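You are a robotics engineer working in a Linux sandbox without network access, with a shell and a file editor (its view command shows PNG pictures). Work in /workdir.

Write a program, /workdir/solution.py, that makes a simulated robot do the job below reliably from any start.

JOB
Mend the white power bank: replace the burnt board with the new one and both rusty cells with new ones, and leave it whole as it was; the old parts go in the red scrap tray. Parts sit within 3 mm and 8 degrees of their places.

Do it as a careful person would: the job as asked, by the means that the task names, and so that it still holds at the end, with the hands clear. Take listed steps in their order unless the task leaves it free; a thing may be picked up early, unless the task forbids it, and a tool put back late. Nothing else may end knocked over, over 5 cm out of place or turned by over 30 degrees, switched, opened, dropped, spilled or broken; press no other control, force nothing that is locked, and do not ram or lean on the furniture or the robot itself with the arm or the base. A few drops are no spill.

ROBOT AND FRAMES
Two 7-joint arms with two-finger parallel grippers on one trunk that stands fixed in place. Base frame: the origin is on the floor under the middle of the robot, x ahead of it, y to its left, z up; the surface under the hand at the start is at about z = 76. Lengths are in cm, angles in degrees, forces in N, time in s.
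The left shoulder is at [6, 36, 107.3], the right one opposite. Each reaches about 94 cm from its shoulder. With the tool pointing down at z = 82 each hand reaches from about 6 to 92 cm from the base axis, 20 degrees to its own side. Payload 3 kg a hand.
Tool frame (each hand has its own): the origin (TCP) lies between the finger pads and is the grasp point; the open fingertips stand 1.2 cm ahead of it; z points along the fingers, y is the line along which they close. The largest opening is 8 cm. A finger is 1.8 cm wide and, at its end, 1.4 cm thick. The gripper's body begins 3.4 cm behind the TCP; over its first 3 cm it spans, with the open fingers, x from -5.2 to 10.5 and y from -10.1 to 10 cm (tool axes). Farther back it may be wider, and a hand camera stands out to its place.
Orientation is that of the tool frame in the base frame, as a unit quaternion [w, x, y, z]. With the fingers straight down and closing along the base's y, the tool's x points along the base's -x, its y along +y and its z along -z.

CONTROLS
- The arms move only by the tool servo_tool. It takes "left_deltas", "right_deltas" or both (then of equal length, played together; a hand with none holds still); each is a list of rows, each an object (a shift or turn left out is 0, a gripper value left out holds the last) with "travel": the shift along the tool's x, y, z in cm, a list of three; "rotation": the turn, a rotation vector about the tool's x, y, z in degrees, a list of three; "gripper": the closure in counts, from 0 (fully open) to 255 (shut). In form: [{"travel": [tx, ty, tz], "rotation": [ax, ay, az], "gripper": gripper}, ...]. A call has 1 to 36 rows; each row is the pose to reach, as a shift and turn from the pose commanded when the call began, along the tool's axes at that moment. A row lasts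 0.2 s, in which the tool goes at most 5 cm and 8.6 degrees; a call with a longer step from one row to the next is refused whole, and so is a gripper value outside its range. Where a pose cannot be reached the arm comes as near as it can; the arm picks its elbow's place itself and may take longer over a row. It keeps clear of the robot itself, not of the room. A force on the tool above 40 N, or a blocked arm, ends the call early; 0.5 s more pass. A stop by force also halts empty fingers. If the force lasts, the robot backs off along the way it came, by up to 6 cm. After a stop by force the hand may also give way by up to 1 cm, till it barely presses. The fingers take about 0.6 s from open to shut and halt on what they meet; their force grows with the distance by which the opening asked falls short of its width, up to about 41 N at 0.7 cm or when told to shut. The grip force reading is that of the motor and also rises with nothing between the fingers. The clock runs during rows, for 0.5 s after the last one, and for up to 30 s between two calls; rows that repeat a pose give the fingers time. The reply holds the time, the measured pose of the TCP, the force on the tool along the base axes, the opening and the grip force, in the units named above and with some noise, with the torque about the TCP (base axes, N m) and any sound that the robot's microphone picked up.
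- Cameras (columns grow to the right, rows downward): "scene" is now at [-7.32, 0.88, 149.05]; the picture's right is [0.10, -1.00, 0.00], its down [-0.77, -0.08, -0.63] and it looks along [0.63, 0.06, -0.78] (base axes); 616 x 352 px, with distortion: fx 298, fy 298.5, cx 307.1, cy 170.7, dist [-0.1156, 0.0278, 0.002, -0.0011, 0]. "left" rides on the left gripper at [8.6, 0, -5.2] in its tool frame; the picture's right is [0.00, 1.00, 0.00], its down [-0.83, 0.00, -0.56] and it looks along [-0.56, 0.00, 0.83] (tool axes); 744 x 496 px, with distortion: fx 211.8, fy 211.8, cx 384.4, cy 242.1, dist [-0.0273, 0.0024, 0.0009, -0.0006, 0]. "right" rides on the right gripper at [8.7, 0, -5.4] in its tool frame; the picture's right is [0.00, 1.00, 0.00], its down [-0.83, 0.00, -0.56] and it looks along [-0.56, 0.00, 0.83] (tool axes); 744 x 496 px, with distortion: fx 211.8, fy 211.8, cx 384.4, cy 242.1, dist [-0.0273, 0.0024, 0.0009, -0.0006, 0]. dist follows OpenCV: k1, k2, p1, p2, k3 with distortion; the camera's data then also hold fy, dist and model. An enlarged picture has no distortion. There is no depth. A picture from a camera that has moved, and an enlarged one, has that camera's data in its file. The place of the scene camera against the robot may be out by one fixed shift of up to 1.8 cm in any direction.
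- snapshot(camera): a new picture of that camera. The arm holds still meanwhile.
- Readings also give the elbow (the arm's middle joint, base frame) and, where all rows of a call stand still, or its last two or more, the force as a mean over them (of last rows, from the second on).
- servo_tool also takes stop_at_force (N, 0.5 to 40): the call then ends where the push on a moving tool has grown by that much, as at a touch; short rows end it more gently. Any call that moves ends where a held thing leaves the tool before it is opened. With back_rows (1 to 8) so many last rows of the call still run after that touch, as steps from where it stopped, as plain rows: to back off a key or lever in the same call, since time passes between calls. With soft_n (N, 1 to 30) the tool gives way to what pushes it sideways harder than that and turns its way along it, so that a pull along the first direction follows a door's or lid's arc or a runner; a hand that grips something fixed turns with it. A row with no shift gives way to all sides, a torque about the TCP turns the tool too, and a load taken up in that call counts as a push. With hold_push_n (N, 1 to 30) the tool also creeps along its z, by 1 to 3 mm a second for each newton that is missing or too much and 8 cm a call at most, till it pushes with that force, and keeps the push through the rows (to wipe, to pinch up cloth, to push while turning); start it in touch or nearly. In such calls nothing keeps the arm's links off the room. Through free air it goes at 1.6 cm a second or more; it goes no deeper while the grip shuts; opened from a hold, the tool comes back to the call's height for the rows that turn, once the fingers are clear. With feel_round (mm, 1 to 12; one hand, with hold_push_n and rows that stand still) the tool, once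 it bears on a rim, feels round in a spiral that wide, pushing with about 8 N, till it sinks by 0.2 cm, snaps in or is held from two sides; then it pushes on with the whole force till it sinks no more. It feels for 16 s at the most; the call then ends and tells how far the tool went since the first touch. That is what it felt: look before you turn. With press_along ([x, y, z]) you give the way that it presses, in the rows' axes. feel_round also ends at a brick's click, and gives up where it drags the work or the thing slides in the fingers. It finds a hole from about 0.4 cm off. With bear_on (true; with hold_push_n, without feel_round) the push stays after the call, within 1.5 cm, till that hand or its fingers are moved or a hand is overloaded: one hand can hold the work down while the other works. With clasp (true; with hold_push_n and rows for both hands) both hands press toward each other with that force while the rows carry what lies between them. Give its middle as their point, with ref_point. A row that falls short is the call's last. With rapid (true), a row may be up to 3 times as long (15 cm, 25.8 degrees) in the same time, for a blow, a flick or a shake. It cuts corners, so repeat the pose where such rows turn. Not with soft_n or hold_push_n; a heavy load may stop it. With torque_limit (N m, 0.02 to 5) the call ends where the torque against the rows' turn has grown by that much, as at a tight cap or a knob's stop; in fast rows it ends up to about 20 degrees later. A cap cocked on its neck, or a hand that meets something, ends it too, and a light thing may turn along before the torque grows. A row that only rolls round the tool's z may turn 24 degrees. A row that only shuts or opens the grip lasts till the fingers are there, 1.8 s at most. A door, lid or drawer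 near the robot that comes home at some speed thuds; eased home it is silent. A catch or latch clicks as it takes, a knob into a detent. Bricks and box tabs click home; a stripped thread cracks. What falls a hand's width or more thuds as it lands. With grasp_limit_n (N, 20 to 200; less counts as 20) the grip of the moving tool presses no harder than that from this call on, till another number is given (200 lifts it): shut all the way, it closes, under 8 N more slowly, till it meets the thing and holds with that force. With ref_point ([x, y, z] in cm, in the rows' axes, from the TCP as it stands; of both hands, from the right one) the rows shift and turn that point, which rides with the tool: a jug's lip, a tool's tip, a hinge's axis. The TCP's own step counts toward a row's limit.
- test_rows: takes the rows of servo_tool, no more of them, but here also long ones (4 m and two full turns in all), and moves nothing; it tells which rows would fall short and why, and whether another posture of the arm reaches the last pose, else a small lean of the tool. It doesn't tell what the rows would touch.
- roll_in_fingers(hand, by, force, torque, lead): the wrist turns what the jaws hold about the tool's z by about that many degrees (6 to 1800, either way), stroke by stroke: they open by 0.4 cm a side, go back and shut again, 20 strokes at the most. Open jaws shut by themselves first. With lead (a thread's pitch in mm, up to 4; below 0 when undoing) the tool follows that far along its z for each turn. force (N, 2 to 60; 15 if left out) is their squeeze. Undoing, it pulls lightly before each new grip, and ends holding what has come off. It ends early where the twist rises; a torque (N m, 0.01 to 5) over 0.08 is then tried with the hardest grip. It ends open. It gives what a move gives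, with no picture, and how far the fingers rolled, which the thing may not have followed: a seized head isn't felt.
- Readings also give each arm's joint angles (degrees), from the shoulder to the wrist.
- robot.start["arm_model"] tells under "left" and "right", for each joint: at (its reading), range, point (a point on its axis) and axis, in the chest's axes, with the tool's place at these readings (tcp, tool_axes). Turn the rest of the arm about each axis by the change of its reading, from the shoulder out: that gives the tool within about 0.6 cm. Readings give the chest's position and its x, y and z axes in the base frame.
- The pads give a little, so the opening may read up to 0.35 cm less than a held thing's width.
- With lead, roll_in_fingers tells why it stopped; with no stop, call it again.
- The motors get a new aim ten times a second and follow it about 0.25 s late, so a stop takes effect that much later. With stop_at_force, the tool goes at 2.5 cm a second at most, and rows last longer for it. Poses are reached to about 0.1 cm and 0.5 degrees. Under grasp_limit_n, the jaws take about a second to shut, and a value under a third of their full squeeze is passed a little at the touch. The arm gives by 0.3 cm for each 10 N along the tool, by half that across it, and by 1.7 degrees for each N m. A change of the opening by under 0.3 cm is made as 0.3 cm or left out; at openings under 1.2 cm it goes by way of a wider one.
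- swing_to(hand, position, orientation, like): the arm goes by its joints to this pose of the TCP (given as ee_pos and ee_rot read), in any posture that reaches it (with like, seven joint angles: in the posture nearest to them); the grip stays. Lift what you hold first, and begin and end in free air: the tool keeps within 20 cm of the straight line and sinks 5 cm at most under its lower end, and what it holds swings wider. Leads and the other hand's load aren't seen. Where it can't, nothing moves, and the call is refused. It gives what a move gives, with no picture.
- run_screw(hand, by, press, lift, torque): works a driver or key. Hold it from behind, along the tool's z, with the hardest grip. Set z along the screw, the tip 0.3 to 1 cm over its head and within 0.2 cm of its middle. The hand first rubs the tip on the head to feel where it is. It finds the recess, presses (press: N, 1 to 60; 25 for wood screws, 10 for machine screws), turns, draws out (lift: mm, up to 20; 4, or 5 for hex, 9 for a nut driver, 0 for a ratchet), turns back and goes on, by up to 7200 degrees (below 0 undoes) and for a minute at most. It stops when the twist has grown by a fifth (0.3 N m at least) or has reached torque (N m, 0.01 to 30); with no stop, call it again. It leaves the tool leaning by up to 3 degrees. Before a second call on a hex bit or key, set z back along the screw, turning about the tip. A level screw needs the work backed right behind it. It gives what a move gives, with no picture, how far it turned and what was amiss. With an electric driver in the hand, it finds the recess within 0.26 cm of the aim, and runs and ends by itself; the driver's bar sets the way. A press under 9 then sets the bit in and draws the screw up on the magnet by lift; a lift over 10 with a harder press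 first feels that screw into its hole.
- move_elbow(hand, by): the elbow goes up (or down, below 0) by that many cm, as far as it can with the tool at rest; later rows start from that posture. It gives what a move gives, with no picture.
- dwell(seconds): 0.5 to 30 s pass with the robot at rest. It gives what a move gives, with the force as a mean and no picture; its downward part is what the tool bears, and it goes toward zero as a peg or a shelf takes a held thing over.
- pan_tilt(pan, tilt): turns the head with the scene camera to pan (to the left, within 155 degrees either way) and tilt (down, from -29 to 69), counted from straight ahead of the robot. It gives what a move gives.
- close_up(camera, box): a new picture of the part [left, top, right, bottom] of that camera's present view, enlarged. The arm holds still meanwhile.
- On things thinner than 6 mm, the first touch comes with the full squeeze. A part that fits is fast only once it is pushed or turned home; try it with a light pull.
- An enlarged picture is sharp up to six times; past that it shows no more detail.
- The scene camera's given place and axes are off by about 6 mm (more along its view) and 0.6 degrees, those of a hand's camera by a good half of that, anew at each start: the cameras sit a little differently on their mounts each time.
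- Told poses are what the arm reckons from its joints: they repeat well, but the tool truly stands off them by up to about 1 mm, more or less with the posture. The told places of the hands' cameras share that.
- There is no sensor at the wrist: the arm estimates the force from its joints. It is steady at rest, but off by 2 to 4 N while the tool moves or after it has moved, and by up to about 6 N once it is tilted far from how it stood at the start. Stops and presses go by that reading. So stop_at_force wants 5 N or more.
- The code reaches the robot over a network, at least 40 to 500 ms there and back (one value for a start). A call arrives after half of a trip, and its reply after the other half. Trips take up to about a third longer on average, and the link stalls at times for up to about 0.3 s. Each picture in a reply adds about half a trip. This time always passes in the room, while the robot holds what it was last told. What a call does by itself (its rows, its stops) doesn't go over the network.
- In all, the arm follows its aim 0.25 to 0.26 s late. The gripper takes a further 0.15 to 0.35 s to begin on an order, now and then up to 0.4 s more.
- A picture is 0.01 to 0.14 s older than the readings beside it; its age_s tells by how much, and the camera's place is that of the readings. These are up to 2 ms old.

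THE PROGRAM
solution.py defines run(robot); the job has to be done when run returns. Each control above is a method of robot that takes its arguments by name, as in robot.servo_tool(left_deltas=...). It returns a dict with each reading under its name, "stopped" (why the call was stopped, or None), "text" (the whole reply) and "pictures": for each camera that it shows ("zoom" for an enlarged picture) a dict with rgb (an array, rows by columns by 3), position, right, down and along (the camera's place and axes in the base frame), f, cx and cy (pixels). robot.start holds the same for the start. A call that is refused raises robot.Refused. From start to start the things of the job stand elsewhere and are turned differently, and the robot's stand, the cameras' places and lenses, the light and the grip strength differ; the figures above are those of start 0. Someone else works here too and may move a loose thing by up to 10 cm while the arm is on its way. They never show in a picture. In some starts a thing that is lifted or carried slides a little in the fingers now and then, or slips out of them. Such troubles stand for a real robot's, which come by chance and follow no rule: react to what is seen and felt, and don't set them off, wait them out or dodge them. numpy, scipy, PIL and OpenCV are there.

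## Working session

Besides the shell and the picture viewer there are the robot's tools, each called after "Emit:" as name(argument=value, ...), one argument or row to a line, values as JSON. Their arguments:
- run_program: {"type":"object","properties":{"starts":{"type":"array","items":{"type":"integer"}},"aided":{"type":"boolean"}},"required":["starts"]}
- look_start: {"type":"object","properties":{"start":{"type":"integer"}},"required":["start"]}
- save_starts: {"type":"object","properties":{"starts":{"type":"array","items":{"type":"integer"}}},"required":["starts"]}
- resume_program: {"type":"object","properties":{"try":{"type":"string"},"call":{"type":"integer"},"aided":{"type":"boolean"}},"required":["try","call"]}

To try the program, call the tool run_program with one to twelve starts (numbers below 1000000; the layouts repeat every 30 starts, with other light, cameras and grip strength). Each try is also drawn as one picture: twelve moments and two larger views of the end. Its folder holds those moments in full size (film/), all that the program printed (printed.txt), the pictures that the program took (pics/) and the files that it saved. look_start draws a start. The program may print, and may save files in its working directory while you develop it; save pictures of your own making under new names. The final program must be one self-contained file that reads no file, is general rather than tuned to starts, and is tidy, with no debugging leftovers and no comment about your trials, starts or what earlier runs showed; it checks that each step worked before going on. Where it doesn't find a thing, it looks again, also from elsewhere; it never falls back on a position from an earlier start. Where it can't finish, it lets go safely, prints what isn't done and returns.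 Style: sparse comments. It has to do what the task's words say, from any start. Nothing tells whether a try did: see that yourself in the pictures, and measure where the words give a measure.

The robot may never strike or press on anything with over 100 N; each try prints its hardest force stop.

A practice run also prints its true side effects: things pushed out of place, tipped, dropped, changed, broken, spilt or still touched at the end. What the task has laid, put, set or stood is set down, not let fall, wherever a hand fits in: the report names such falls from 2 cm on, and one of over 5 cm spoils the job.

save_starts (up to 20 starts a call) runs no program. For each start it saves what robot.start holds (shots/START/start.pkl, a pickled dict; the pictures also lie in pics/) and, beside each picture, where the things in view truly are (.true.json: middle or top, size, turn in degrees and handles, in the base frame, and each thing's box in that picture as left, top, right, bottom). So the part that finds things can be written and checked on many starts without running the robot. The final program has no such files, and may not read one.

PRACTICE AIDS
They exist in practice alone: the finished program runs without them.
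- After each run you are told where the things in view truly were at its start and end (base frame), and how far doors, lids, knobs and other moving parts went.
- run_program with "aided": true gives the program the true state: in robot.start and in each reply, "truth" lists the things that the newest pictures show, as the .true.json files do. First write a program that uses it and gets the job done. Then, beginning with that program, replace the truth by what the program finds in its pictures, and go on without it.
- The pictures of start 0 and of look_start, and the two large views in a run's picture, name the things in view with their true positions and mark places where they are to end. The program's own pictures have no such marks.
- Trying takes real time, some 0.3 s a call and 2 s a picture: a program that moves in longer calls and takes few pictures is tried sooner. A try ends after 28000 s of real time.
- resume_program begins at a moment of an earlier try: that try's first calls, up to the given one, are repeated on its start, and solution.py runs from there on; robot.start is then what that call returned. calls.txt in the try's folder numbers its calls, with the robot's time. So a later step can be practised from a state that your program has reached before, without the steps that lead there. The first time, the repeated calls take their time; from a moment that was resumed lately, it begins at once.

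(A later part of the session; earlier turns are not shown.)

```bash
cd /workdir; mkdir -p tools; cat > tools/tab.py <<'E'
import json,glob,sys,pickle
for s in range(30):
    seen={}
    try:
        for c in ['scene','right','left']:
            for t in json.load(open(f'shots/{s}/pics/000_{c}.true.json'))['things']:
                seen[(t['name'],tuple(t.get('centre',t.get('top'))))]=t
    except FileNotFoundError: continue
    st=pickle.load(open(f'shots/{s}/start.pkl','rb'))
    print('==',s,st['left_ee_pos'],st['right_ee_pos'])
    for (n,c),t in sorted(seen.items()):
        if any(k in n for k in ['warming','alcohol','glue','pot']) or n=='scrap':continue
        print('   ',n,c,t.get('size'),t.get('yaw'),t.get('tilt'),t.get('foot_top_z'))
E
python3 tools/tab.py
```

```text
== 0 [61.08, 33.01, 105.32] [64.35, -19.42, 104.98]
    burnt board (55.0, 6.0, 86.4) [8.0, 2.2, 1.2] -90.0 0 [85.8, 87.0]
    green cell (43.0, -9.4, 79.2) [1.8, 1.8, 6.5] -148.0 0 [76.0, 82.5]
    green cell (43.5, 3.8, 79.2) [1.8, 1.8, 6.5] 163.0 0 [76.0, 82.5]
    new board (63.1, -18.5, 78.0) [8.0, 2.2, 1.2] 95.0 0 [77.4, 78.6]
    new parts stand (59.8, -13.0, 76.7) [15.0, 9.2, 1.4] -96.0 0 [76.0, 77.4]
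    red scrap tray (55.0, 24.5, 77.2) [14.0, 11.0, 2.5] -90.0 0 [76.0, 78.5]
    white outer shell (55.0, 6.0, 83.5) [9.4, 2.9, 7.7] -90.0 0 [79.6, 87.3]
== 1 [51.64, 26.09, 104.26] [58.29, -20.04, 101.67]
    burnt board (50.0, 6.0, 86.4) [8.0, 2.2, 1.2] -90.0 0 [85.8, 87.0]
    green cell (37.0, -19.6, 79.2) [1.8, 1.8, 6.5] -151.0 0 [76.0, 82.5]
    green cell (60.7, -10.4, 79.2) [1.8, 1.8, 6.5] 21.0 0 [76.0, 82.5]
    new board (45.2, -22.9, 77.5) [8.0, 2.2, 1.2] -137.0 14 [76.0, 78.9]
    new parts stand (47.4, -14.5, 76.7) [15.0, 9.2, 1.4] -91.0 0 [76.0, 77.4]
    red scrap tray (50.0, 24.5, 77.2) [14.0, 11.0, 2.5] -90.0 0 [76.0, 78.5]
    white outer shell (50.0, 6.0, 83.5) [9.4, 2.9, 7.7] -90.0 0 [79.6, 87.3]
== 2 [62.49, 15.62, 112.04] [48.76, -26.62, 107.38]
    blue bench vice (55.9, -4.0, 78.0) [13.2, 12.2, 4.1] -90.0 0 [76.0, 80.1]
    burnt board (55.0, -4.0, 86.4) [8.0, 2.2, 1.2] -90.0 0 [85.8, 87.0]
    cell charger key (75.2, -0.3, 78.6) None None None None
    green cell (43.6, -19.8, 79.2) [1.8, 1.8, 6.5] 134.0 0 [76.0, 82.5]
    green cell (52.0, -27.6, 79.6) [1.8, 1.8, 6.5] 114.0 0 [76.4, 82.9]
    new board (44.4, -7.4, 76.6) [8.0, 2.2, 1.2] 35.0 0 [76.0, 77.2]
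    new parts stand (56.0, -23.5, 76.7) [15.0, 9.2, 1.4] -120.0 0 [76.0, 77.4]
    red scrap tray (55.0, 14.5, 77.2) [14.0, 11.0, 2.5] -90.0 0 [76.0, 78.5]
    screen cleaner spray trigger (88.6, -7.5, 94.0) None None None None
    white outer shell (55.0, -4.0, 83.5) [9.4, 2.9, 7.7] -90.0 0 [79.6, 87.3]
== 3 [53.59, 23.0, 102.76] [61.38, -16.6, 103.58]
    burnt board (50.0, 1.0, 86.4) [8.0, 2.2, 1.2] -90.0 0 [85.8, 87.0]
    green cell (61.7, -0.9, 79.2) [1.8, 1.8, 6.5] -90.0 0 [76.0, 82.5]
    green cell (61.8, -6.0, 79.2) [1.8, 1.8, 6.5] 63.0 0 [76.0, 82.5]
    new board (38.6, -15.9, 76.6) [8.0, 2.2, 1.2] 115.0 0 [76.0, 77.2]
    new parts stand (49.6, -17.5, 76.7) [15.0, 9.2, 1.4] -90.0 0 [76.0, 77.4]
    red scrap tray (50.0, 19.5, 77.2) [14.0, 11.0, 2.5] -90.0 0 [76.0, 78.5]
    screen cleaner spray trigger (83.6, -2.5, 94.0) None None None None
    white outer shell (50.0, 1.0, 83.5) [9.4, 2.9, 7.7] -90.0 0 [79.6, 87.3]
== 4 [51.89, 33.08, 109.74] [57.75, -24.46, 108.87]
    blue bench vice (60.9, 1.0, 78.0) [13.2, 12.2, 4.1] -90.0 0 [76.0, 80.1]
    burnt board (60.0, 1.0, 86.4) [8.0, 2.2, 1.2] -90.0 0 [85.8, 87.0]
    green cell (48.6, 5.2, 79.2) [1.8, 1.8, 6.5] 30.0 0 [76.0, 82.5]
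    green cell (71.9, 6.9, 79.2) [1.8, 1.8, 6.5] 153.0 0 [76.0, 82.5]
    new board (65.1, -20.1, 77.5) [8.0, 2.2, 1.2] 177.0 12 [76.0, 78.9]
    new parts stand (58.3, -17.3, 76.7) [15.0, 9.2, 1.4] -97.0 0 [76.0, 77.4]
    red scrap tray (60.0, 19.5, 77.2) [14.0, 11.0, 2.5] -90.0 0 [76.0, 78.5]
    white outer shell (60.0, 1.0, 83.5) [9.4, 2.9, 7.7] -90.0 0 [79.6, 87.3]
== 5 [50.24, 25.15, 108.16] [58.57, -26.4, 107.68]
    blue bench vice (55.9, 1.0, 78.0) [13.2, 12.2, 4.1] -90.0 0 [76.0, 80.1]
    burnt board (55.0, 1.0, 86.4) [8.0, 2.2, 1.2] -90.0 0 [85.8, 87.0]
    green cell (42.3, -18.4, 79.2) [1.8, 1.8, 6.5] 54.0 0 [76.0, 82.5]
    green cell (63.6, -19.8, 79.2) [1.8, 1.8, 6.5] -117.0 0 [76.0, 82.5]
    new board (54.1, -12.6, 77.9) [8.0, 2.2, 1.2] -152.0 13 [76.4, 79.3]
    new parts stand (53.8, -18.9, 76.7) [15.0, 9.2, 1.4] -96.0 0 [76.0, 77.4]
    red scrap tray (55.0, 19.5, 77.2) [14.0, 11.0, 2.5] -90.0 0 [76.0, 78.5]
    white outer shell (55.0, 1.0, 83.5) [9.4, 2.9, 7.7] -90.0 0 [79.6, 87.3]
== 6 [47.87, 19.49, 103.48] [47.25, -23.83, 105.13]
    blue bench vice (60.9, -4.0, 78.0) [13.2, 12.2, 4.1] -90.0 0 [76.0, 80.1]
    burnt board (60.0, -4.0, 86.4) [8.0, 2.2, 1.2] -90.0 0 [85.8, 87.0]
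    green cell (46.9, -12.7, 79.2) [1.8, 1.8, 6.5] 64.0 0 [76.0, 82.5]
    green cell (72.5, 0.9, 79.2) [1.8, 1.8, 6.5] -143.0 0 [76.0, 82.5]
    new board (70.0, -14.9, 76.6) [8.0, 2.2, 1.2] -178.0 0 [76.0, 77.2]
    new parts stand (59.6, -22.5, 76.7) [15.0, 9.2, 1.4] -90.0 0 [76.0, 77.4]
    red scrap tray (60.0, 14.5, 77.2) [14.0, 11.0, 2.5] -90.0 0 [76.0, 78.5]
    white outer shell (60.0, -4.0, 83.5) [9.4, 2.9, 7.7] -90.0 0 [79.6, 87.3]
== 7 [51.09, 28.2, 105.31] [60.15, -20.78, 104.78]
    blue bench vice (65.9, 6.0, 78.0) [13.2, 12.2, 4.1] -90.0 0 [76.0, 80.1]
    burnt board (65.0, 6.0, 86.4) [8.0, 2.2, 1.2] -90.0 0 [85.8, 87.0]
    green cell (73.0, -12.0, 79.2) [1.8, 1.8, 6.5] -125.0 0 [76.0, 82.5]
    green cell (75.6, 3.2, 79.2) [1.8, 1.8, 6.5] -127.0 0 [76.0, 82.5]
    new board (55.9, 2.7, 76.6) [8.0, 2.2, 1.2] 93.0 0 [76.0, 77.2]
    new parts stand (64.6, -12.5, 76.7) [15.0, 9.2, 1.4] -90.0 0 [76.0, 77.4]
    red scrap tray (65.0, 24.5, 77.2) [14.0, 11.0, 2.5] -90.0 0 [76.0, 78.5]
    white outer shell (65.0, 6.0, 83.5) [9.4, 2.9, 7.7] -90.0 0 [79.6, 87.3]
== 8 [53.61, 15.89, 103.53] [60.51, -35.08, 108.78]
    burnt board (50.0, -9.0, 86.4) [8.0, 2.2, 1.2] -90.0 0 [85.8, 87.0]
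    green cell (39.6, -14.9, 79.2) [1.8, 1.8, 6.5] 89.0 0 [76.0, 82.5]
    green cell (40.9, -3.0, 79.2) [1.8, 1.8, 6.5] -178.0 0 [76.0, 82.5]
    new board (39.6, -29.5, 76.6) [8.0, 2.2, 1.2] -88.0 0 [76.0, 77.2]
    new parts stand (49.6, -27.5, 76.7) [15.0, 9.2, 1.4] -90.0 0 [76.0, 77.4]
    red scrap tray (50.0, 9.5, 77.2) [14.0, 11.0, 2.5] -90.0 0 [76.0, 78.5]
    screen cleaner spray trigger (83.6, -12.5, 94.0) None None None None
    white outer shell (50.0, -9.0, 83.5) [9.4, 2.9, 7.7] -90.0 0 [79.6, 87.3]
== 9 [53.34, 40.38, 106.74] [63.64, -16.57, 110.74]
    burnt board (50.0, 6.0, 86.4) [8.0, 2.2, 1.2] -90.0 0 [85.8, 87.0]
    green cell (60.3, -6.7, 79.2) [1.8, 1.8, 6.5] -98.0 0 [76.0, 82.5]
    green cell (60.5, 0.6, 79.2) [1.8, 1.8, 6.5] -17.0 0 [76.0, 82.5]
    new board (37.5, -11.1, 76.6) [8.0, 2.2, 1.2] -73.0 0 [76.0, 77.2]
    red scrap tray (50.0, 24.5, 77.2) [14.0, 11.0, 2.5] -90.0 0 [76.0, 78.5]
    screen cleaner spray trigger (83.6, 2.5, 94.0) None None None None
    ultraviolet lamp box key (68.7, 53.0, 77.9) None None None None
    white outer shell (50.0, 6.0, 83.5) [9.4, 2.9, 7.7] -90.0 0 [79.6, 87.3]
== 10 [56.3, 22.7, 108.07] [57.23, -17.0, 105.77]
    burnt board (50.0, 1.0, 86.4) [8.0, 2.2, 1.2] -90.0 0 [85.8, 87.0]
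    green cell (40.4, -12.6, 79.2) [1.8, 1.8, 6.5] -56.0 0 [76.0, 82.5]
    green cell (59.7, -11.6, 79.2) [1.8, 1.8, 6.5] 15.0 0 [76.0, 82.5]
    new board (62.5, -21.8, 76.6) [8.0, 2.2, 1.2] -98.0 0 [76.0, 77.2]
    new parts stand (49.6, -17.5, 76.7) [15.0, 9.2, 1.4] -90.0 0 [76.0, 77.4]
    red scrap tray (50.0, 19.5, 77.2) [14.0, 11.0, 2.5] -90.0 0 [76.0, 78.5]
    screen cleaner spray trigger (83.6, -2.5, 94.0) None None None None
    white outer shell (50.0, 1.0, 83.5) [9.4, 2.9, 7.7] -90.0 0 [79.6, 87.3]
== 11 [53.98, 21.11, 109.22] [47.67, -25.94, 109.62]
    blue bench vice (55.9, 1.0, 78.0) [13.2, 12.2, 4.1] -90.0 0 [76.0, 80.1]
    burnt board (55.0, 1.0, 86.4) [8.0, 2.2, 1.2] -90.0 0 [85.8, 87.0]
    cell charger key (75.2, 4.7, 78.6) None None None None
    green cell (43.5, -16.8, 79.2) [1.8, 1.8, 6.5] 42.0 0 [76.0, 82.5]
    green cell (62.9, -29.8, 79.2) [1.8, 1.8, 6.5] 70.0 0 [76.0, 82.5]
    new board (44.3, -5.2, 76.6) [8.0, 2.2, 1.2] -135.0 0 [76.0, 77.2]
    new parts stand (54.6, -17.5, 76.7) [15.0, 9.2, 1.4] -90.0 0 [76.0, 77.4]
    red scrap tray (55.0, 19.5, 77.2) [14.0, 11.0, 2.5] -90.0 0 [76.0, 78.5]
    white outer shell (55.0, 1.0, 83.5) [9.4, 2.9, 7.7] -90.0 0 [79.6, 87.3]
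== 12 [47.97, 26.21, 109.11] [59.61, -18.92, 105.87]
    blue bench vice (55.9, 6.0, 78.0) [13.2, 12.2, 4.1] -90.0 0 [76.0, 80.1]
    burnt board (55.0, 6.0, 86.4) [8.0, 2.2, 1.2] -90.0 0 [85.8, 87.0]
    green cell (62.4, -17.4, 79.2) [1.8, 1.8, 6.5] 48.0 0 [76.0, 82.5]
    green cell (62.5, -12.2, 79.2) [1.8, 1.8, 6.5] -43.0 0 [76.0, 82.5]
    new board (53.9, -12.5, 78.0) [8.0, 2.2, 1.2] 78.0 0 [77.4, 78.6]
    new parts stand (53.4, -10.6, 76.7) [15.0, 9.2, 1.4] -91.0 0 [76.0, 77.4]
    red scrap tray (55.0, 24.5, 77.2) [14.0, 11.0, 2.5] -90.0 0 [76.0, 78.5]
    screen cleaner spray trigger (88.6, 2.5, 94.0) None None None None
    white outer shell (55.0, 6.0, 83.5) [9.4, 2.9, 7.7] -90.0 0 [79.6, 87.3]
== 13 [54.2, 23.3, 106.34] [47.17, -24.68, 106.81]
    blue bench vice (55.9, -4.0, 78.0) [13.2, 12.2, 4.1] -90.0 0 [76.0, 80.1]
    burnt board (55.0, -4.0, 86.4) [8.0, 2.2, 1.2] -90.0 0 [85.8, 87.0]
    green cell (42.1, -5.9, 79.2) [1.8, 1.8, 6.5] -66.0 0 [76.0, 82.5]
    green cell (65.9, 0.9, 79.2) [1.8, 1.8, 6.5] -166.0 0 [76.0, 82.5]
    new board (45.1, -16.1, 76.6) [8.0, 2.2, 1.2] -89.0 0 [76.0, 77.2]
    new parts stand (54.6, -22.5, 76.7) [15.0, 9.2, 1.4] -90.0 0 [76.0, 77.4]
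    red scrap tray (55.0, 14.5, 77.2) [14.0, 11.0, 2.5] -90.0 0 [76.0, 78.5]
    ultraviolet lamp box key (73.7, 43.0, 77.9) None None None None
    white outer shell (55.0, -4.0, 83.5) [9.4, 2.9, 7.7] -90.0 0 [79.6, 87.3]
== 14 [58.16, 28.39, 105.91] [49.62, -20.02, 104.38]
    blue bench vice (60.9, 1.0, 78.0) [13.2, 12.2, 4.1] -90.0 0 [76.0, 80.1]
    burnt board (60.0, 1.0, 86.4) [8.0, 2.2, 1.2] -90.0 0 [85.8, 87.0]
    green cell (50.7, 0.9, 79.2) [1.8, 1.8, 6.5] -47.0 0 [76.0, 82.5]
    green cell (70.4, -12.1, 79.2) [1.8, 1.8, 6.5] -138.0 0 [76.0, 82.5]
    new board (47.6, -12.7, 76.6) [8.0, 2.2, 1.2] 160.0 0 [76.0, 77.2]
    new parts stand (59.6, -17.5, 76.7) [15.0, 9.2, 1.4] -90.0 0 [76.0, 77.4]
    red scrap tray (60.0, 19.5, 77.2) [14.0, 11.0, 2.5] -90.0 0 [76.0, 78.5]
    ultraviolet lamp box key (78.7, 48.0, 77.9) None None None None
    white outer shell (60.0, 1.0, 83.5) [9.4, 2.9, 7.7] -90.0 0 [79.6, 87.3]
== 15 [47.07, 29.35, 110.16] [48.12, -20.05, 103.64]
    blue bench vice (55.9, 1.0, 78.0) [13.2, 12.2, 4.1] -90.0 0 [76.0, 80.1]
    burnt board (55.0, 1.0, 86.4) [8.0, 2.2, 1.2] -90.0 0 [85.8, 87.0]
    green cell (62.9, -11.8, 79.2) [1.8, 1.8, 6.5] 9.0 0 [76.0, 82.5]
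    green cell (69.1, 8.2, 79.2) [1.8, 1.8, 6.5] -44.0 0 [76.0, 82.5]
    new board (44.1, -23.4, 76.6) [8.0, 2.2, 1.2] 32.0 0 [76.0, 77.2]
    new parts stand (54.6, -17.5, 76.7) [15.0, 9.2, 1.4] -90.0 0 [76.0, 77.4]
    red scrap tray (55.0, 19.5, 77.2) [14.0, 11.0, 2.5] -90.0 0 [76.0, 78.5]
    white outer shell (55.0, 1.0, 83.5) [9.4, 2.9, 7.7] -90.0 0 [79.6, 87.3]
== 16 [55.4, 35.53, 102.47] [47.92, -7.46, 102.33]
    blue bench vice (60.9, 6.0, 78.0) [13.2, 12.2, 4.1] -90.0 0 [76.0, 80.1]
    burnt board (60.0, 6.0, 86.4) [8.0, 2.2, 1.2] -90.0 0 [85.8, 87.0]
    green cell (48.1, 3.4, 79.2) [1.8, 1.8, 6.5] -87.0 0 [76.0, 82.5]
    green cell (73.8, 9.0, 79.2) [1.8, 1.8, 6.5] 163.0 0 [76.0, 82.5]
    new board (58.3, -10.3, 77.4) [8.0, 2.2, 1.2] -17.0 25 [76.0, 78.7]
    new parts stand (61.6, -15.3, 76.7) [15.0, 9.2, 1.4] -113.0 0 [76.0, 77.4]
    red scrap tray (60.0, 24.5, 77.2) [14.0, 11.0, 2.5] -90.0 0 [76.0, 78.5]
    ultraviolet lamp box key (78.7, 53.0, 77.9) None None None None
    white outer shell (60.0, 6.0, 83.5) [9.4, 2.9, 7.7] -90.0 0 [79.6, 87.3]
== 17 [60.69, 16.27, 111.44] [52.05, -29.45, 110.52]
    blue bench vice (55.9, -9.0, 78.0) [13.2, 12.2, 4.1] -90.0 0 [76.0, 80.1]
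    burnt board (55.0, -9.0, 86.4) [8.0, 2.2, 1.2] -90.0 0 [85.8, 87.0]
    green cell (42.6, -24.8, 79.2) [1.8, 1.8, 6.5] 70.0 0 [76.0, 82.5]
    green cell (43.9, -15.2, 79.2) [1.8, 1.8, 6.5] -139.0 0 [76.0, 82.5]
    new board (49.5, -29.6, 77.3) [8.0, 2.2, 1.2] -13.0 10 [76.0, 78.6]
    new parts stand (56.1, -31.1, 76.7) [15.0, 9.2, 1.4] -126.0 0 [76.0, 77.4]
    red scrap tray (55.0, 9.5, 77.2) [14.0, 11.0, 2.5] -90.0 0 [76.0, 78.5]
    white outer shell (55.0, -9.0, 83.5) [9.4, 2.9, 7.7] -90.0 0 [79.6, 87.3]
== 18 [45.86, 27.06, 106.26] [64.26, -15.32, 101.93]
    burnt board (50.0, 11.0, 86.4) [8.0, 2.2, 1.2] -90.0 0 [85.8, 87.0]
    green cell (37.7, -9.7, 79.2) [1.8, 1.8, 6.5] 145.0 0 [76.0, 82.5]
    green cell (42.2, -11.7, 76.9) [1.8, 1.8, 6.5] 92.0 90 [75.8, 78.0]
    new board (61.8, -7.5, 76.6) [8.0, 2.2, 1.2] 107.0 0 [76.0, 77.2]
    new parts stand (50.0, -4.6, 76.7) [15.0, 9.2, 1.4] -90.0 0 [76.0, 77.4]
    red scrap tray (50.0, 29.5, 77.2) [14.0, 11.0, 2.5] -90.0 0 [76.0, 78.5]
    screen cleaner spray (80.5, 7.5, 87.2) [9.9, 5.2, 22.5] -180.0 0 [76.0, 98.5]
    screen cleaner spray trigger (83.6, 7.5, 94.0) None None None None
    white outer shell (50.0, 11.0, 83.5) [9.4, 2.9, 7.7] -90.0 0 [79.6, 87.3]
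== 19 [47.9, 22.45, 102.57] [53.81, -23.88, 106.75]
    blue bench vice (60.9, -4.0, 78.0) [13.2, 12.2, 4.1] -90.0 0 [76.0, 80.1]
    burnt board (60.0, -4.0, 86.4) [8.0, 2.2, 1.2] -90.0 0 [85.8, 87.0]
    green cell (60.7, -25.2, 79.6) [1.8, 1.8, 6.5] -51.0 0 [76.4, 82.9]
    green cell (72.5, -8.0, 79.2) [1.8, 1.8, 6.5] 54.0 0 [76.0, 82.5]
    new board (49.3, -24.5, 76.6) [8.0, 2.2, 1.2] 179.0 0 [76.0, 77.2]
    new parts stand (62.5, -25.8, 76.7) [15.0, 9.2, 1.4] -90.0 0 [76.0, 77.4]
    red scrap tray (60.0, 14.5, 77.2) [14.0, 11.0, 2.5] -90.0 0 [76.0, 78.5]
    white outer shell (60.0, -4.0, 83.5) [9.4, 2.9, 7.7] -90.0 0 [79.6, 87.3]
== 20 [53.13, 19.3, 106.43] [65.38, -22.39, 101.76]
    burnt board (50.0, 1.0, 86.4) [8.0, 2.2, 1.2] -90.0 0 [85.8, 87.0]
    green cell (49.8, -27.2, 79.2) [1.8, 1.8, 6.5] -166.0 0 [76.0, 82.5]
    green cell (59.9, -19.2, 79.2) [1.8, 1.8, 6.5] -161.0 0 [76.0, 82.5]
    new board (40.7, -12.5, 76.8) [8.0, 2.2, 1.2] 150.0 3 [76.0, 77.6]
    new parts stand (49.2, -16.1, 76.7) [15.0, 9.2, 1.4] -83.0 0 [76.0, 77.4]
    red scrap tray (50.0, 19.5, 77.2) [14.0, 11.0, 2.5] -90.0 0 [76.0, 78.5]
    screen cleaner spray (80.5, -2.5, 87.2) [9.9, 5.2, 22.5] -180.0 0 [76.0, 98.5]
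    white outer shell (50.0, 1.0, 83.5) [9.4, 2.9, 7.7] -90.0 0 [79.6, 87.3]
== 21 [59.26, 33.57, 103.07] [57.82, -15.78, 104.97]
    blue bench vice (60.9, 11.0, 78.0) [13.2, 12.2, 4.1] -90.0 0 [76.0, 80.1]
    burnt board (60.0, 11.0, 86.4) [8.0, 2.2, 1.2] -90.0 0 [85.8, 87.0]
    cell charger key (80.2, 14.7, 78.6) None None None None
    green cell (50.3, -9.5, 79.2) [1.8, 1.8, 6.5] 64.0 0 [76.0, 82.5]
    green cell (70.0, 8.6, 79.2) [1.8, 1.8, 6.5] -149.0 0 [76.0, 82.5]
    new board (50.3, -0.2, 76.6) [8.0, 2.2, 1.2] -11.0 0 [76.0, 77.2]
    new parts stand (59.6, -7.5, 76.7) [15.0, 9.2, 1.4] -90.0 0 [76.0, 77.4]
    red scrap tray (60.0, 29.5, 77.2) [14.0, 11.0, 2.5] -90.0 0 [76.0, 78.5]
    white outer shell (60.0, 11.0, 83.5) [9.4, 2.9, 7.7] -90.0 0 [79.6, 87.3]
== 22 [63.91, 20.06, 102.84] [60.0, -29.19, 107.97]
    blue bench vice (60.9, -4.0, 78.0) [13.2, 12.2, 4.1] -90.0 0 [76.0, 80.1]
    burnt board (60.0, -4.0, 86.4) [8.0, 2.2, 1.2] -90.0 0 [85.8, 87.0]
    cell charger key (80.2, -0.3, 78.6) None None None None
    green cell (51.7, -9.8, 79.2) [1.8, 1.8, 6.5] -46.0 0 [76.0, 82.5]
    green cell (70.8, -28.7, 79.2) [1.8, 1.8, 6.5] -29.0 0 [76.0, 82.5]
    new board (49.2, -23.7, 76.6) [8.0, 2.2, 1.2] 14.0 0 [76.0, 77.2]
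    new parts stand (59.6, -22.5, 76.7) [15.0, 9.2, 1.4] -90.0 0 [76.0, 77.4]
    red scrap tray (60.0, 14.5, 77.2) [14.0, 11.0, 2.5] -90.0 0 [76.0, 78.5]
    ultraviolet lamp box key (78.7, 43.0, 77.9) None None None None
    white outer shell (60.0, -4.0, 83.5) [9.4, 2.9, 7.7] -90.0 0 [79.6, 87.3]
== 23 [53.25, 29.35, 108.11] [49.05, -20.7, 103.78]
    blue bench vice (60.9, 1.0, 78.0) [13.2, 12.2, 4.1] -90.0 0 [76.0, 80.1]
    burnt board (60.0, 1.0, 86.4) [8.0, 2.2, 1.2] -90.0 0 [85.8, 87.0]
    green cell (47.7, -2.2, 79.2) [1.8, 1.8, 6.5] -33.0 0 [76.0, 82.5]
    green cell (49.3, 3.7, 79.2) [1.8, 1.8, 6.5] -11.0 0 [76.0, 82.5]
    new board (60.8, -23.5, 78.0) [8.0, 2.2, 1.2] -46.0 0 [77.4, 78.6]
    new parts stand (59.2, -18.7, 76.7) [15.0, 9.2, 1.4] -77.0 0 [76.0, 77.4]
    red scrap tray (60.0, 19.5, 77.2) [14.0, 11.0, 2.5] -90.0 0 [76.0, 78.5]
    white outer shell (60.0, 1.0, 83.5) [9.4, 2.9, 7.7] -90.0 0 [79.6, 87.3]
== 24 [55.95, 21.99, 110.48] [49.36, -21.3, 104.91]
    blue bench vice (50.9, -4.0, 78.0) [13.2, 12.2, 4.1] -90.0 0 [76.0, 80.1]
    burnt board (50.0, -4.0, 86.4) [8.0, 2.2, 1.2] -90.0 0 [85.8, 87.0]
    green cell (35.2, -19.9, 76.9) [1.8, 1.8, 6.5] 90.0 90 [75.6, 78.2]
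    green cell (58.7, -22.8, 79.2) [1.8, 1.8, 6.5] -23.0 0 [76.0, 82.5]
    new board (41.1, -30.6, 77.6) [8.0, 2.2, 1.2] 137.0 23 [76.1, 79.0]
    new parts stand (44.1, -25.9, 76.7) [15.0, 9.2, 1.4] -92.0 0 [76.0, 77.4]
    red scrap tray (50.0, 14.5, 77.2) [14.0, 11.0, 2.5] -90.0 0 [76.0, 78.5]
    white outer shell (50.0, -4.0, 83.5) [9.4, 2.9, 7.7] -90.0 0 [79.6, 87.3]
== 25 [55.85, 35.94, 105.72] [50.99, -12.89, 112.35]
    blue bench vice (55.9, 11.0, 78.0) [13.2, 12.2, 4.1] -90.0 0 [76.0, 80.1]
    burnt board (55.0, 11.0, 86.4) [8.0, 2.2, 1.2] -90.0 0 [85.8, 87.0]
    cell charger key (75.2, 14.7, 78.6) None None None None
    green cell (47.0, -16.6, 79.2) [1.8, 1.8, 6.5] 52.0 0 [76.0, 82.5]
    green cell (67.5, 2.6, 79.2) [1.8, 1.8, 6.5] -116.0 0 [76.0, 82.5]
    new board (42.5, -1.2, 76.6) [8.0, 2.2, 1.2] 69.0 0 [76.0, 77.2]
    new parts stand (54.6, -7.5, 76.7) [15.0, 9.2, 1.4] -90.0 0 [76.0, 77.4]
    red scrap tray (55.0, 29.5, 77.2) [14.0, 11.0, 2.5] -90.0 0 [76.0, 78.5]
    ultraviolet lamp box key (73.7, 58.0, 77.9) None None None None
    white outer shell (55.0, 11.0, 83.5) [9.4, 2.9, 7.7] -90.0 0 [79.6, 87.3]
== 26 [51.32, 22.92, 109.17] [50.86, -19.72, 103.44]
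    blue bench vice (55.9, -4.0, 78.0) [13.2, 12.2, 4.1] -90.0 0 [76.0, 80.1]
    burnt board (55.0, -4.0, 86.4) [8.0, 2.2, 1.2] -90.0 0 [85.8, 87.0]
    green cell (42.1, -7.0, 79.2) [1.8, 1.8, 6.5] -155.0 0 [76.0, 82.5]
    green cell (57.2, -15.6, 79.2) [1.8, 1.8, 6.5] 28.0 0 [76.0, 82.5]
    new board (59.9, -31.2, 76.6) [8.0, 2.2, 1.2] 179.0 0 [76.0, 77.2]
    new parts stand (49.8, -28.8, 76.7) [15.0, 9.2, 1.4] -71.0 0 [76.0, 77.4]
    red scrap tray (55.0, 14.5, 77.2) [14.0, 11.0, 2.5] -90.0 0 [76.0, 78.5]
    white outer shell (55.0, -4.0, 83.5) [9.4, 2.9, 7.7] -90.0 0 [79.6, 87.3]
== 27 [64.08, 14.06, 110.96] [50.24, -31.54, 102.57]
    blue bench vice (60.9, -9.0, 78.0) [13.2, 12.2, 4.1] -90.0 0 [76.0, 80.1]
    burnt board (60.0, -9.0, 86.4) [8.0, 2.2, 1.2] -90.0 0 [85.8, 87.0]
    green cell (51.0, -16.7, 79.2) [1.8, 1.8, 6.5] 108.0 0 [76.0, 82.5]
    green cell (68.7, -30.3, 79.2) [1.8, 1.8, 6.5] -123.0 0 [76.0, 82.5]
    new board (52.9, -33.6, 77.0) [8.0, 2.2, 1.2] -54.0 6 [76.0, 77.9]
    new parts stand (58.0, -31.1, 76.7) [15.0, 9.2, 1.4] -91.0 0 [76.0, 77.4]
    red scrap tray (60.0, 9.5, 77.2) [14.0, 11.0, 2.5] -90.0 0 [76.0, 78.5]
    white outer shell (60.0, -9.0, 83.5) [9.4, 2.9, 7.7] -90.0 0 [79.6, 87.3]
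== 28 [58.91, 22.12, 105.16] [48.48, -22.96, 109.62]
    blue bench vice (50.9, -9.0, 78.0) [13.2, 12.2, 4.1] -90.0 0 [76.0, 80.1]
    burnt board (50.0, -9.0, 86.4) [8.0, 2.2, 1.2] -90.0 0 [85.8, 87.0]
    green cell (36.9, -9.6, 79.2) [1.8, 1.8, 6.5] 92.0 0 [76.0, 82.5]
    green cell (39.5, -13.8, 79.2) [1.8, 1.8, 6.5] 26.0 0 [76.0, 82.5]
    new board (61.8, -25.4, 76.6) [8.0, 2.2, 1.2] -104.0 0 [76.0, 77.2]
    new parts stand (49.6, -27.5, 76.7) [15.0, 9.2, 1.4] -90.0 0 [76.0, 77.4]
    red scrap tray (50.0, 9.5, 77.2) [14.0, 11.0, 2.5] -90.0 0 [76.0, 78.5]
    ultraviolet box lid (75.1, 45.0, 82.1) None None None None
    ultraviolet lamp box key (68.7, 38.0, 77.9) None None None None
    white outer shell (50.0, -9.0, 83.5) [9.4, 2.9, 7.7] -90.0 0 [79.6, 87.3]
== 29 [54.38, 35.19, 101.63] [64.37, -13.03, 104.44]
    blue bench vice (60.9, 11.0, 78.0) [13.2, 12.2, 4.1] -90.0 0 [76.0, 80.1]
    burnt board (60.0, 11.0, 86.4) [8.0, 2.2, 1.2] -90.0 0 [85.8, 87.0]
    green cell (54.6, 1.2, 76.9) [1.8, 1.8, 6.5] -149.0 90 [75.6, 78.2]
    green cell (70.5, -9.0, 79.2) [1.8, 1.8, 6.5] 53.0 0 [76.0, 82.5]
    new board (49.2, -1.6, 76.6) [8.0, 2.2, 1.2] 125.0 0 [76.0, 77.2]
    new parts stand (60.9, -9.6, 76.7) [15.0, 9.2, 1.4] -92.0 0 [76.0, 77.4]
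    red scrap tray (60.0, 29.5, 77.2) [14.0, 11.0, 2.5] -90.0 0 [76.0, 78.5]
    white outer shell (60.0, 11.0, 83.5) [9.4, 2.9, 7.7] -90.0 0 [79.6, 87.3]
```

```bash
cd /workdir; cat > tools/mont.py <<'E'
import sys,cv2,numpy as np
out=sys.argv[1]; cols=int(sys.argv[2]); sc=float(sys.argv[3]); fs=sys.argv[4:]
ims=[cv2.imread(f) for f in fs]
h=max(i.shape[0] for i in ims); w=max(i.shape[1] for i in ims)
h=int(h*sc);w=int(w*sc)
rows=(len(ims)+cols-1)//cols
M=np.zeros((rows*h,cols*w,3),np.uint8)
for k,i in enumerate(ims):
    i=cv2.resize(i,None,fx=sc,fy=sc,interpolation=cv2.INTER_AREA if sc<1 else cv2.INTER_CUBIC)[:h,:w]
    cv2.putText(i,fs[k].split('/')[-1][:24],(4,14),0,0.5,(0,255,255),1)
    M[k//cols*h:k//cols*h+i.shape[0],k%cols*w:k%cols*w+i.shape[1]]=i
cv2.imwrite(out,M)
E
python3 - <<'E'
import cv2,numpy as np,pickle
ims=[]
for s in range(12):
    st=pickle.load(open(f'shots/{s}/start.pkl','rb'))
    im=st['pictures']['scene']['rgb'][80:230,210:430,::-1]
    ims.append(cv2.resize(im,None,fx=2,fy=2,interpolation=cv2.INTER_CUBIC))
M=np.vstack([np.hstack(ims[i*3:i*3+3]) for i in range(4)])
cv2.imwrite('pics/m.png',M)
E
```

```text
(no output)
```

View /workdir/pics/m.png

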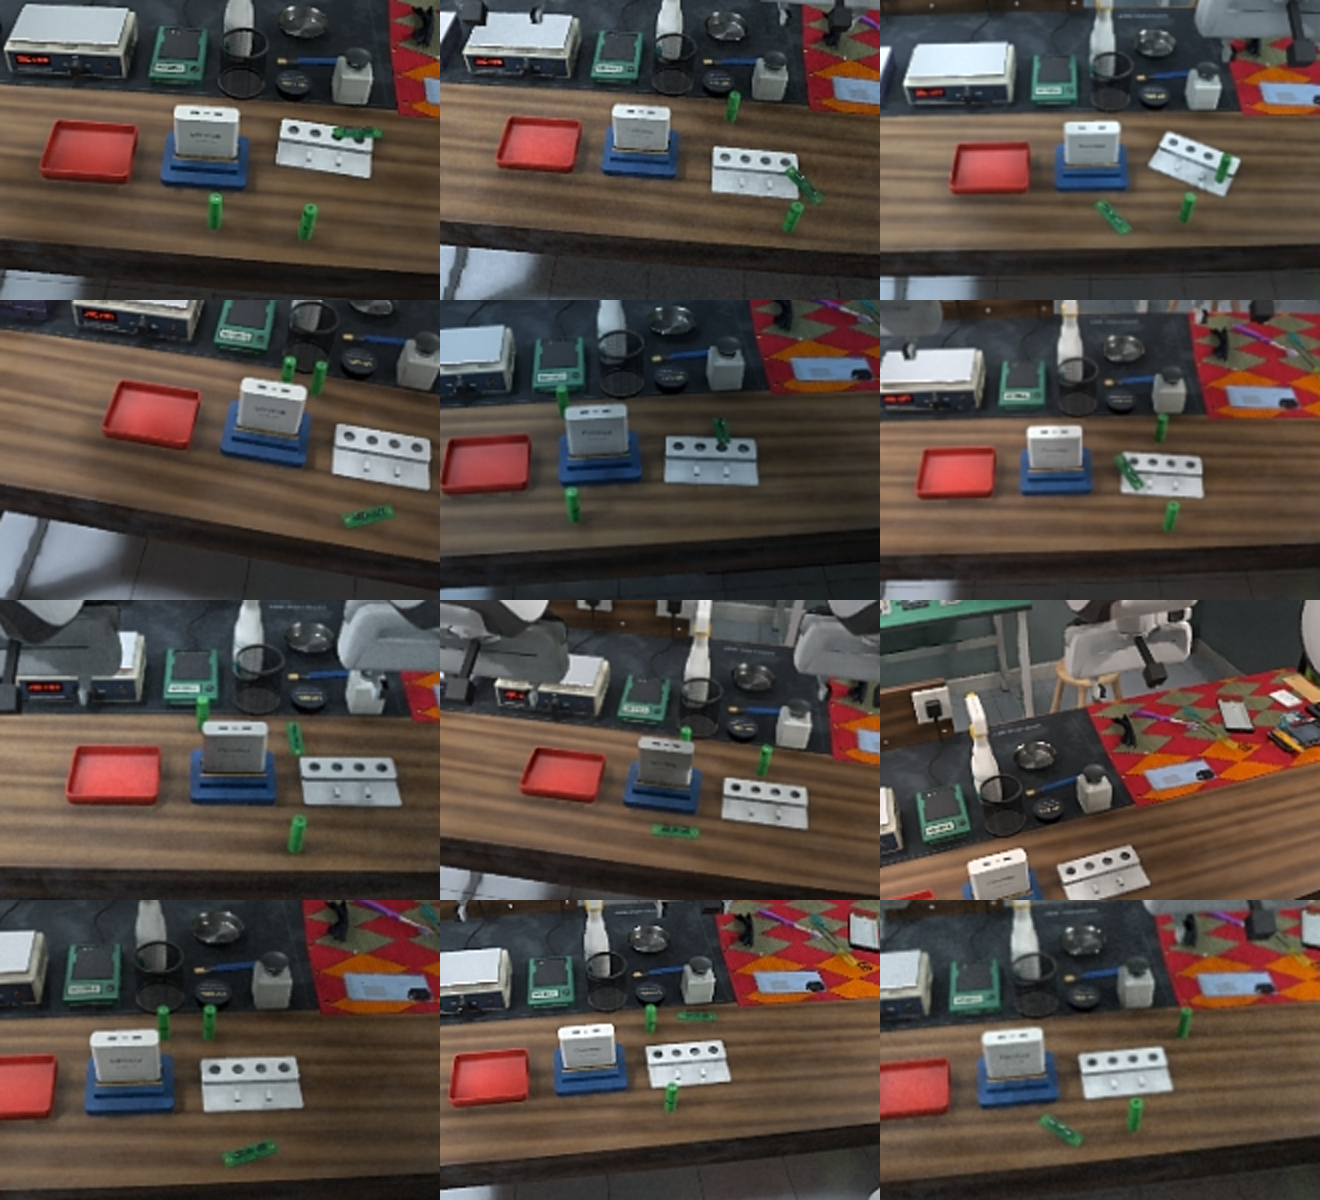

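```bash
cd /workdir; mkdir -p dev; cat > dev/lib0.py <<'E'
import numpy as np, cv2, json, pickle
from scipy.spatial.transform import Rotation as Rot

def quat_R(q):
    return Rot.from_quat([q[1], q[2], q[3], q[0]]).as_matrix()
def Rz(a): return Rot.from_euler('z', a, degrees=True).as_matrix()
def Ry(a): return Rot.from_euler('y', a, degrees=True).as_matrix()
def Rx(a): return Rot.from_euler('x', a, degrees=True).as_matrix()
DOWN = np.diag([-1., 1., -1.])
def down(yaw=0, pitch=0, roll=0):
    return Rz(yaw) @ DOWN @ Ry(pitch) @ Rx(roll)
def counts(w): return float(np.clip(255*(1-w/8.0),0,255))

class Bot:
    def __init__(s, robot):
        s.r = robot; s.last = robot.start; s.n=0
        s.cmd = {h: (np.array(s.last[h+'_ee_pos'],float), quat_R(s.last[h+'_ee_rot'])) for h in ('left','right')}
    def pose(s,h): return np.array(s.last[h+'_ee_pos'],float), quat_R(s.last[h+'_ee_rot'])
    def show(s,h,tag=''):
        l=s.last
        print(tag, 't',l['t'],'pos',l[h+'_ee_pos'],'rot',l[h+'_ee_rot'],'F',l[h+'_force'],'T',l[h+'_wrist_torque'],'w',l[h+'_gripper_width'],'ff',l[h+'_finger_force'],'stop',l['stopped'])
        known=('t:','left_','right_','chest','head')
        for x in l['text'].split('\n'):
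            if not x.startswith(known): print('     >',x)
    def move(s,h,p=None,R=None,grip=None,step=4.0,rstep=8.0,hold=0,**kw):
        p0,R0=s.cmd[h]
        p=p0 if p is None else np.array(p,float); R=R0 if R is None else R
        d=R0.T@(p-p0); rv=Rot.from_matrix(R0.T@R).as_rotvec(degrees=True)
        n=max(1,int(np.ceil(max(np.linalg.norm(d)/step,np.linalg.norm(rv)/rstep))))
        if n+hold>36:
            f=30/n
            s.move(h,p0+(p-p0)*f,R0@Rot.from_rotvec(rv*f,degrees=True).as_matrix(),grip,step,rstep,**kw)
            if s.last['stopped']: return s.last
            return s.move(h,p,R,grip,step,rstep,hold,**kw)
        rows=[]
        for i in range(1,n+hold+1):
            f=min(1,i/n)
            row={'travel':(d*f).tolist(),'rotation':(rv*f).tolist()}
            if grip is not None: row['gripper']=int(round(counts(grip)))
            rows.append(row)
        s.last=s.r.servo_tool(**{h+'_deltas':rows},**kw)
        s.cmd[h]=(p,R)
        if s.last['stopped'] or 'soft_n' in kw or 'hold_push_n' in kw: s.cmd[h]=s.pose(h)
        return s.last
    def save(s,name,pic):
        cv2.imwrite(name+'.png',pic['rgb'][:,:,::-1])
        json.dump({k:(v.tolist() if hasattr(v,'tolist') else v) for k,v in pic.items() if k!='rgb'},open(name+'.json','w'))
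    def snap(s,cam,name=None):
        r=s.r.snapshot(camera=cam); p=r['pictures'][cam]
        if name: s.save(name,p)
        return p
    def zoom(s,cam,box,name=None):
        r=s.r.close_up(camera=cam,box=[int(v) for v in box]); p=r['pictures']['zoom']
        if name: s.save(name,p)
        return p
def project(pic,P):
    P=np.atleast_2d(P)-np.array(pic['position'])
    z=P@np.array(pic['along']); x=P@np.array(pic['right'])/z; y=P@np.array(pic['down'])/z
    if pic.get('dist') is not None:
        k1,k2,p1,p2,k3=pic['dist']; r2=x*x+y*y; g=1+k1*r2+k2*r2*r2+k3*r2**3
        x,y=x*g+2*p1*x*y+p2*(r2+2*x*x), y*g+p1*(r2+2*y*y)+2*p2*x*y
    return np.stack([pic['cx']+pic['f']*x, pic['cy']+pic.get('fy',pic['f'])*y],1)
def truth(rep,name):
    t=rep.get('truth')
    if isinstance(t,dict): t=t.get('things',t)
    return [x for x in t if x['name']==name]
E
cat > dev/e1.py <<'E'
def run(robot):
    b=Bot(robot)
    print(type(robot.start['truth']), robot.start['truth'])
    c=np.array(truth(robot.start,'white outer shell')[0]['centre'])
    pic=robot.start['pictures']['scene']
    u=project(pic,c)[0]
    z=b.zoom('scene',[u[0]-50,u[1]-28,u[0]+50,u[1]+28],'z_scene')
    print({k:(v.shape if k=='rgb' else v) for k,v in z.items()})
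    b.zoom('scene',[u[0]-25,u[1]-20,u[0]+25,u[1]+20],'z_scene2')
    b.move('left',[45,40,108]); b.show('left'); print(b.last.keys(), b.last['pictures'].keys())
    for i,(yaw,off) in enumerate([(0,[0,0,13]),(0,[-6,0,10]),(90,[0,0,13]),(90,[0,-7,8]),(-90,[0,7,8])]):
        b.move('right',c+[0,0,20],down(yaw))
        b.move('right',c+off,down(yaw)); b.show('right')
        p=b.snap('right',f'v{i}')
        u=project(p,c)[0]
        z=b.zoom('right',[u[0]-90,u[1]-60,u[0]+90,u[1]+60],f'vz{i}')
        print({k:(v.shape if k=='rgb' else v) for k,v in z.items()})
        b.move('right',c+[0,0,20],down(yaw))
E
cat dev/lib0.py dev/e1.py > solution.py
```

```text
(no output)
```

Emit:
run_program(
  starts=[0],
  aided=true,
)

```text
start 0: the program ran to its end; ended at 40 s after 28 calls; force stops 0; side effects: none; picture: runs/004_start0/film.png
truly, at the start (base frame, cm): green cell middle [43.5, 3.8, 79.2], turned 163.0 degrees; green cell middle [43.0, -9.4, 79.2], turned -148.0 degrees; new board middle [63.1, -18.5, 78.0], turned 95.0 degrees; white outer shell middle [55.0, 6.0, 83.5], turned -90.0 degrees; burnt board middle [55.0, 6.0, 86.4], turned -90.0 degrees; scrap top [55.0, 24.5, 76.4], turned -90.0 degrees; alcohol dish middle [74.0, -18.0, 84.4], slid to -0.0 (shut 0.0, open 0.7); alcohol dispenser middle [74.0, -18.0, 79.7], turned 90.0 degrees; warming plate dial middle [73.0, 30.8, 79.1], turned to -90.0 degrees (shut -90.0, open 90.0); new parts stand middle [59.8, -13.0, 76.7], turned -96.0 degrees; warming plate key middle [73.6, 25.2, 79.3], slid to -0.0 (shut 0.0, open 0.2); red scrap tray middle [55.0, 24.5, 77.2], turned -90.0 degrees; glue tin lid middle [74.0, -8.0, 77.7], turned 90.0 degrees; tin of ultraviolet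 glue middle [74.0, -8.0, 77.0], turned 90.0 degrees; warming plate middle [80.3, 33.0, 79.7], turned -90.0 degrees; tool pot middle [74.5, 1.2, 80.9], turned 90.0 degrees
truly, at the end (base frame, cm): green cell middle [43.5, 3.8, 79.2], turned 163.0 degrees; green cell middle [43.0, -9.4, 79.2], turned -148.0 degrees; new board middle [63.1, -18.5, 78.0], turned 95.0 degrees; white outer shell middle [55.0, 6.0, 83.5], turned -90.0 degrees; burnt board middle [55.0, 6.0, 86.4], turned -90.0 degrees; scrap top [55.0, 24.5, 76.4], turned -90.0 degrees; blue bench vice middle [55.9, 6.0, 78.0], turned -90.0 degrees; tool pot middle [74.5, 1.2, 80.9], turned 90.0 degrees; cell charger key middle [75.2, 9.7, 78.6], slid to -0.0 (shut 0.0, open 0.2); red scrap tray middle [55.0, 24.5, 77.2], turned -90.0 degrees; new parts stand middle [59.8, -13.0, 76.7], turned -96.0 degrees; glue tin lid middle [74.0, -8.0, 77.7], turned 90.0 degrees; screen cleaner spray trigger middle [88.6, 2.5, 94.0], turned to -0.0 degrees (shut 0.0, open 20.0); screen cleaner spray middle [85.5, 2.5, 87.2], turned -180.0 degrees; tin of ultraviolet glue middle [74.0, -8.0, 77.0], turned 90.0 degrees; alcohol dish middle [74.0, -18.0, 84.4], slid to -0.0 (shut 0.0, open 0.7)
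truly, parts that move: alcohol dish slides from 0 (shut) to 7 (open) mm: -0 at the start, -0 to -0 on the way, -0 at the end; warming plate dial turns from -90 (shut) to 90 (open) degrees: -90 at the start, -90 to -90 on the way, -90 at the end; warming plate key slides from 0 (shut) to 2 (open) mm: -0 at the start, -0 to -0 on the way, -0 at the end; screen cleaner spray trigger turns from 0 (shut) to 20 (open) degrees: -0 at the start, -0 to -0 on the way, -0 at the end; cell charger key slides from 0 (shut) to 2 (open) mm: -0 at the start, -0 to -0 on the way, -0 at the end
_finger_force', 'right_joint angles', 'right_elbow', "left joints allow a turn about the tool's z of", 'chest position', 'chest axes', 'head pan, tilt', 'truth', 'pictures']) dict_keys([])
 t 7.0 pos [54.97, 5.98, 96.5] rot [0.0, 0.0, 1.0, 0.0] F [-1.2, -0.2, 1.0] T [0.07, -0.13, 0.05] w 8.0 ff 0.1 stop None
     > right joints allow a turn about the tool's z of: [80.0, -280.0]
{'position': array([ 46.26,   5.88, 101.87]), 'right': array([6.e-04, 1.e+00, 1.e-04]), 'down': array([ 8.270e-01, -5.000e-04,  5.622e-01]), 'along': array([ 5.622e-01, -3.000e-04, -8.270e-01]), 'f': 865.5, 'cx': 368.9, 'cy': 387.4, 'age_s': 0.032, 'rgb': (500, 744, 3)}
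 t 12.4 pos [48.98, 5.97, 93.56] rot [0.001, 0.001, 1.0, 0.0] F [-1.3, -0.3, 1.1] T [0.08, -0.2, 0.01] w 8.0 ff 0.1 stop None
     > right joints allow a turn about the tool's z of: [70.0, -290.0]
{'position': array([40.29,  5.86, 98.92]), 'right': array([7.e-04, 1.e+00, 2.e-04]), 'down': array([ 8.268e-01, -8.000e-04,  5.624e-01]), 'along': array([ 5.624e-01, -2.000e-04, -8.268e-01]), 'f': 867.2, 'cx': 368.9, 'cy': 105.6, 'age_s': 0.028, 'rgb': (500, 744, 3)}
 t 19.9 pos [54.95, 6.0, 96.51] rot [-0.001, -0.706, 0.708, -0.002] F [-0.9, -0.2, -0.5] T [0.01, -0.02, -0.04] w 8.0 ff 0.0 stop None
     > right joints allow a turn about the tool's z of: [170.0, -190.0]
{'position': array([ 54.91,  -2.73, 101.93]), 'right': array([-1.    ,  0.0037, -0.0019]), 'down': array([0.0021, 0.8281, 0.5605]), 'along': array([ 0.0036,  0.5605, -0.8281]), 'f': 865.9, 'cx': 373.2, 'cy': 387.4, 'age_s': 0.034, 'rgb': (500, 744, 3)}
 t 25.6 pos [55.01, -1.02, 91.53] rot [0.001, -0.706, 0.708, -0.001] F [-0.8, -0.4, 0.7] T [0.03, -0.14, -0.08] w 8.0 ff 0.0 stop None
     > right joints allow a turn about the tool's z of: [180.0, -190.0]
{'position': array([54.9 , -9.76, 96.92]), 'right': array([-1.   ,  0.004, -0.002]), 'down': array([0.0022, 0.8281, 0.5607]), 'along': array([ 0.0039,  0.5607, -0.8281]), 'f': 864.7, 'cx': 373.0, 'cy': 10.8, 'age_s': 0.044, 'rgb': (500, 744, 3)}
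 t 36.1 pos [55.02, 12.93, 91.47] rot [-0.001, 0.706, 0.708, -0.001] F [-0.5, 0.1, 1.8] T [-0.11, -0.02, -0.06] w 8.0 ff 0.0 stop None
     > right joints allow a turn about the tool's z of: [10.0, -360.0]
{'position': array([54.92, 21.49, 96.89]), 'right': array([ 1.0e+00,  1.5e-03, -7.0e-04]), 'down': array([ 0.0017, -0.8285,  0.5601]), 'along': array([ 4.000e-04, -5.601e-01, -8.285e-01]), 'f': 864.7, 'cx': 369.0, 'cy': 15.1, 'age_s': 0.031, 'rgb': (500, 744, 3)}
```

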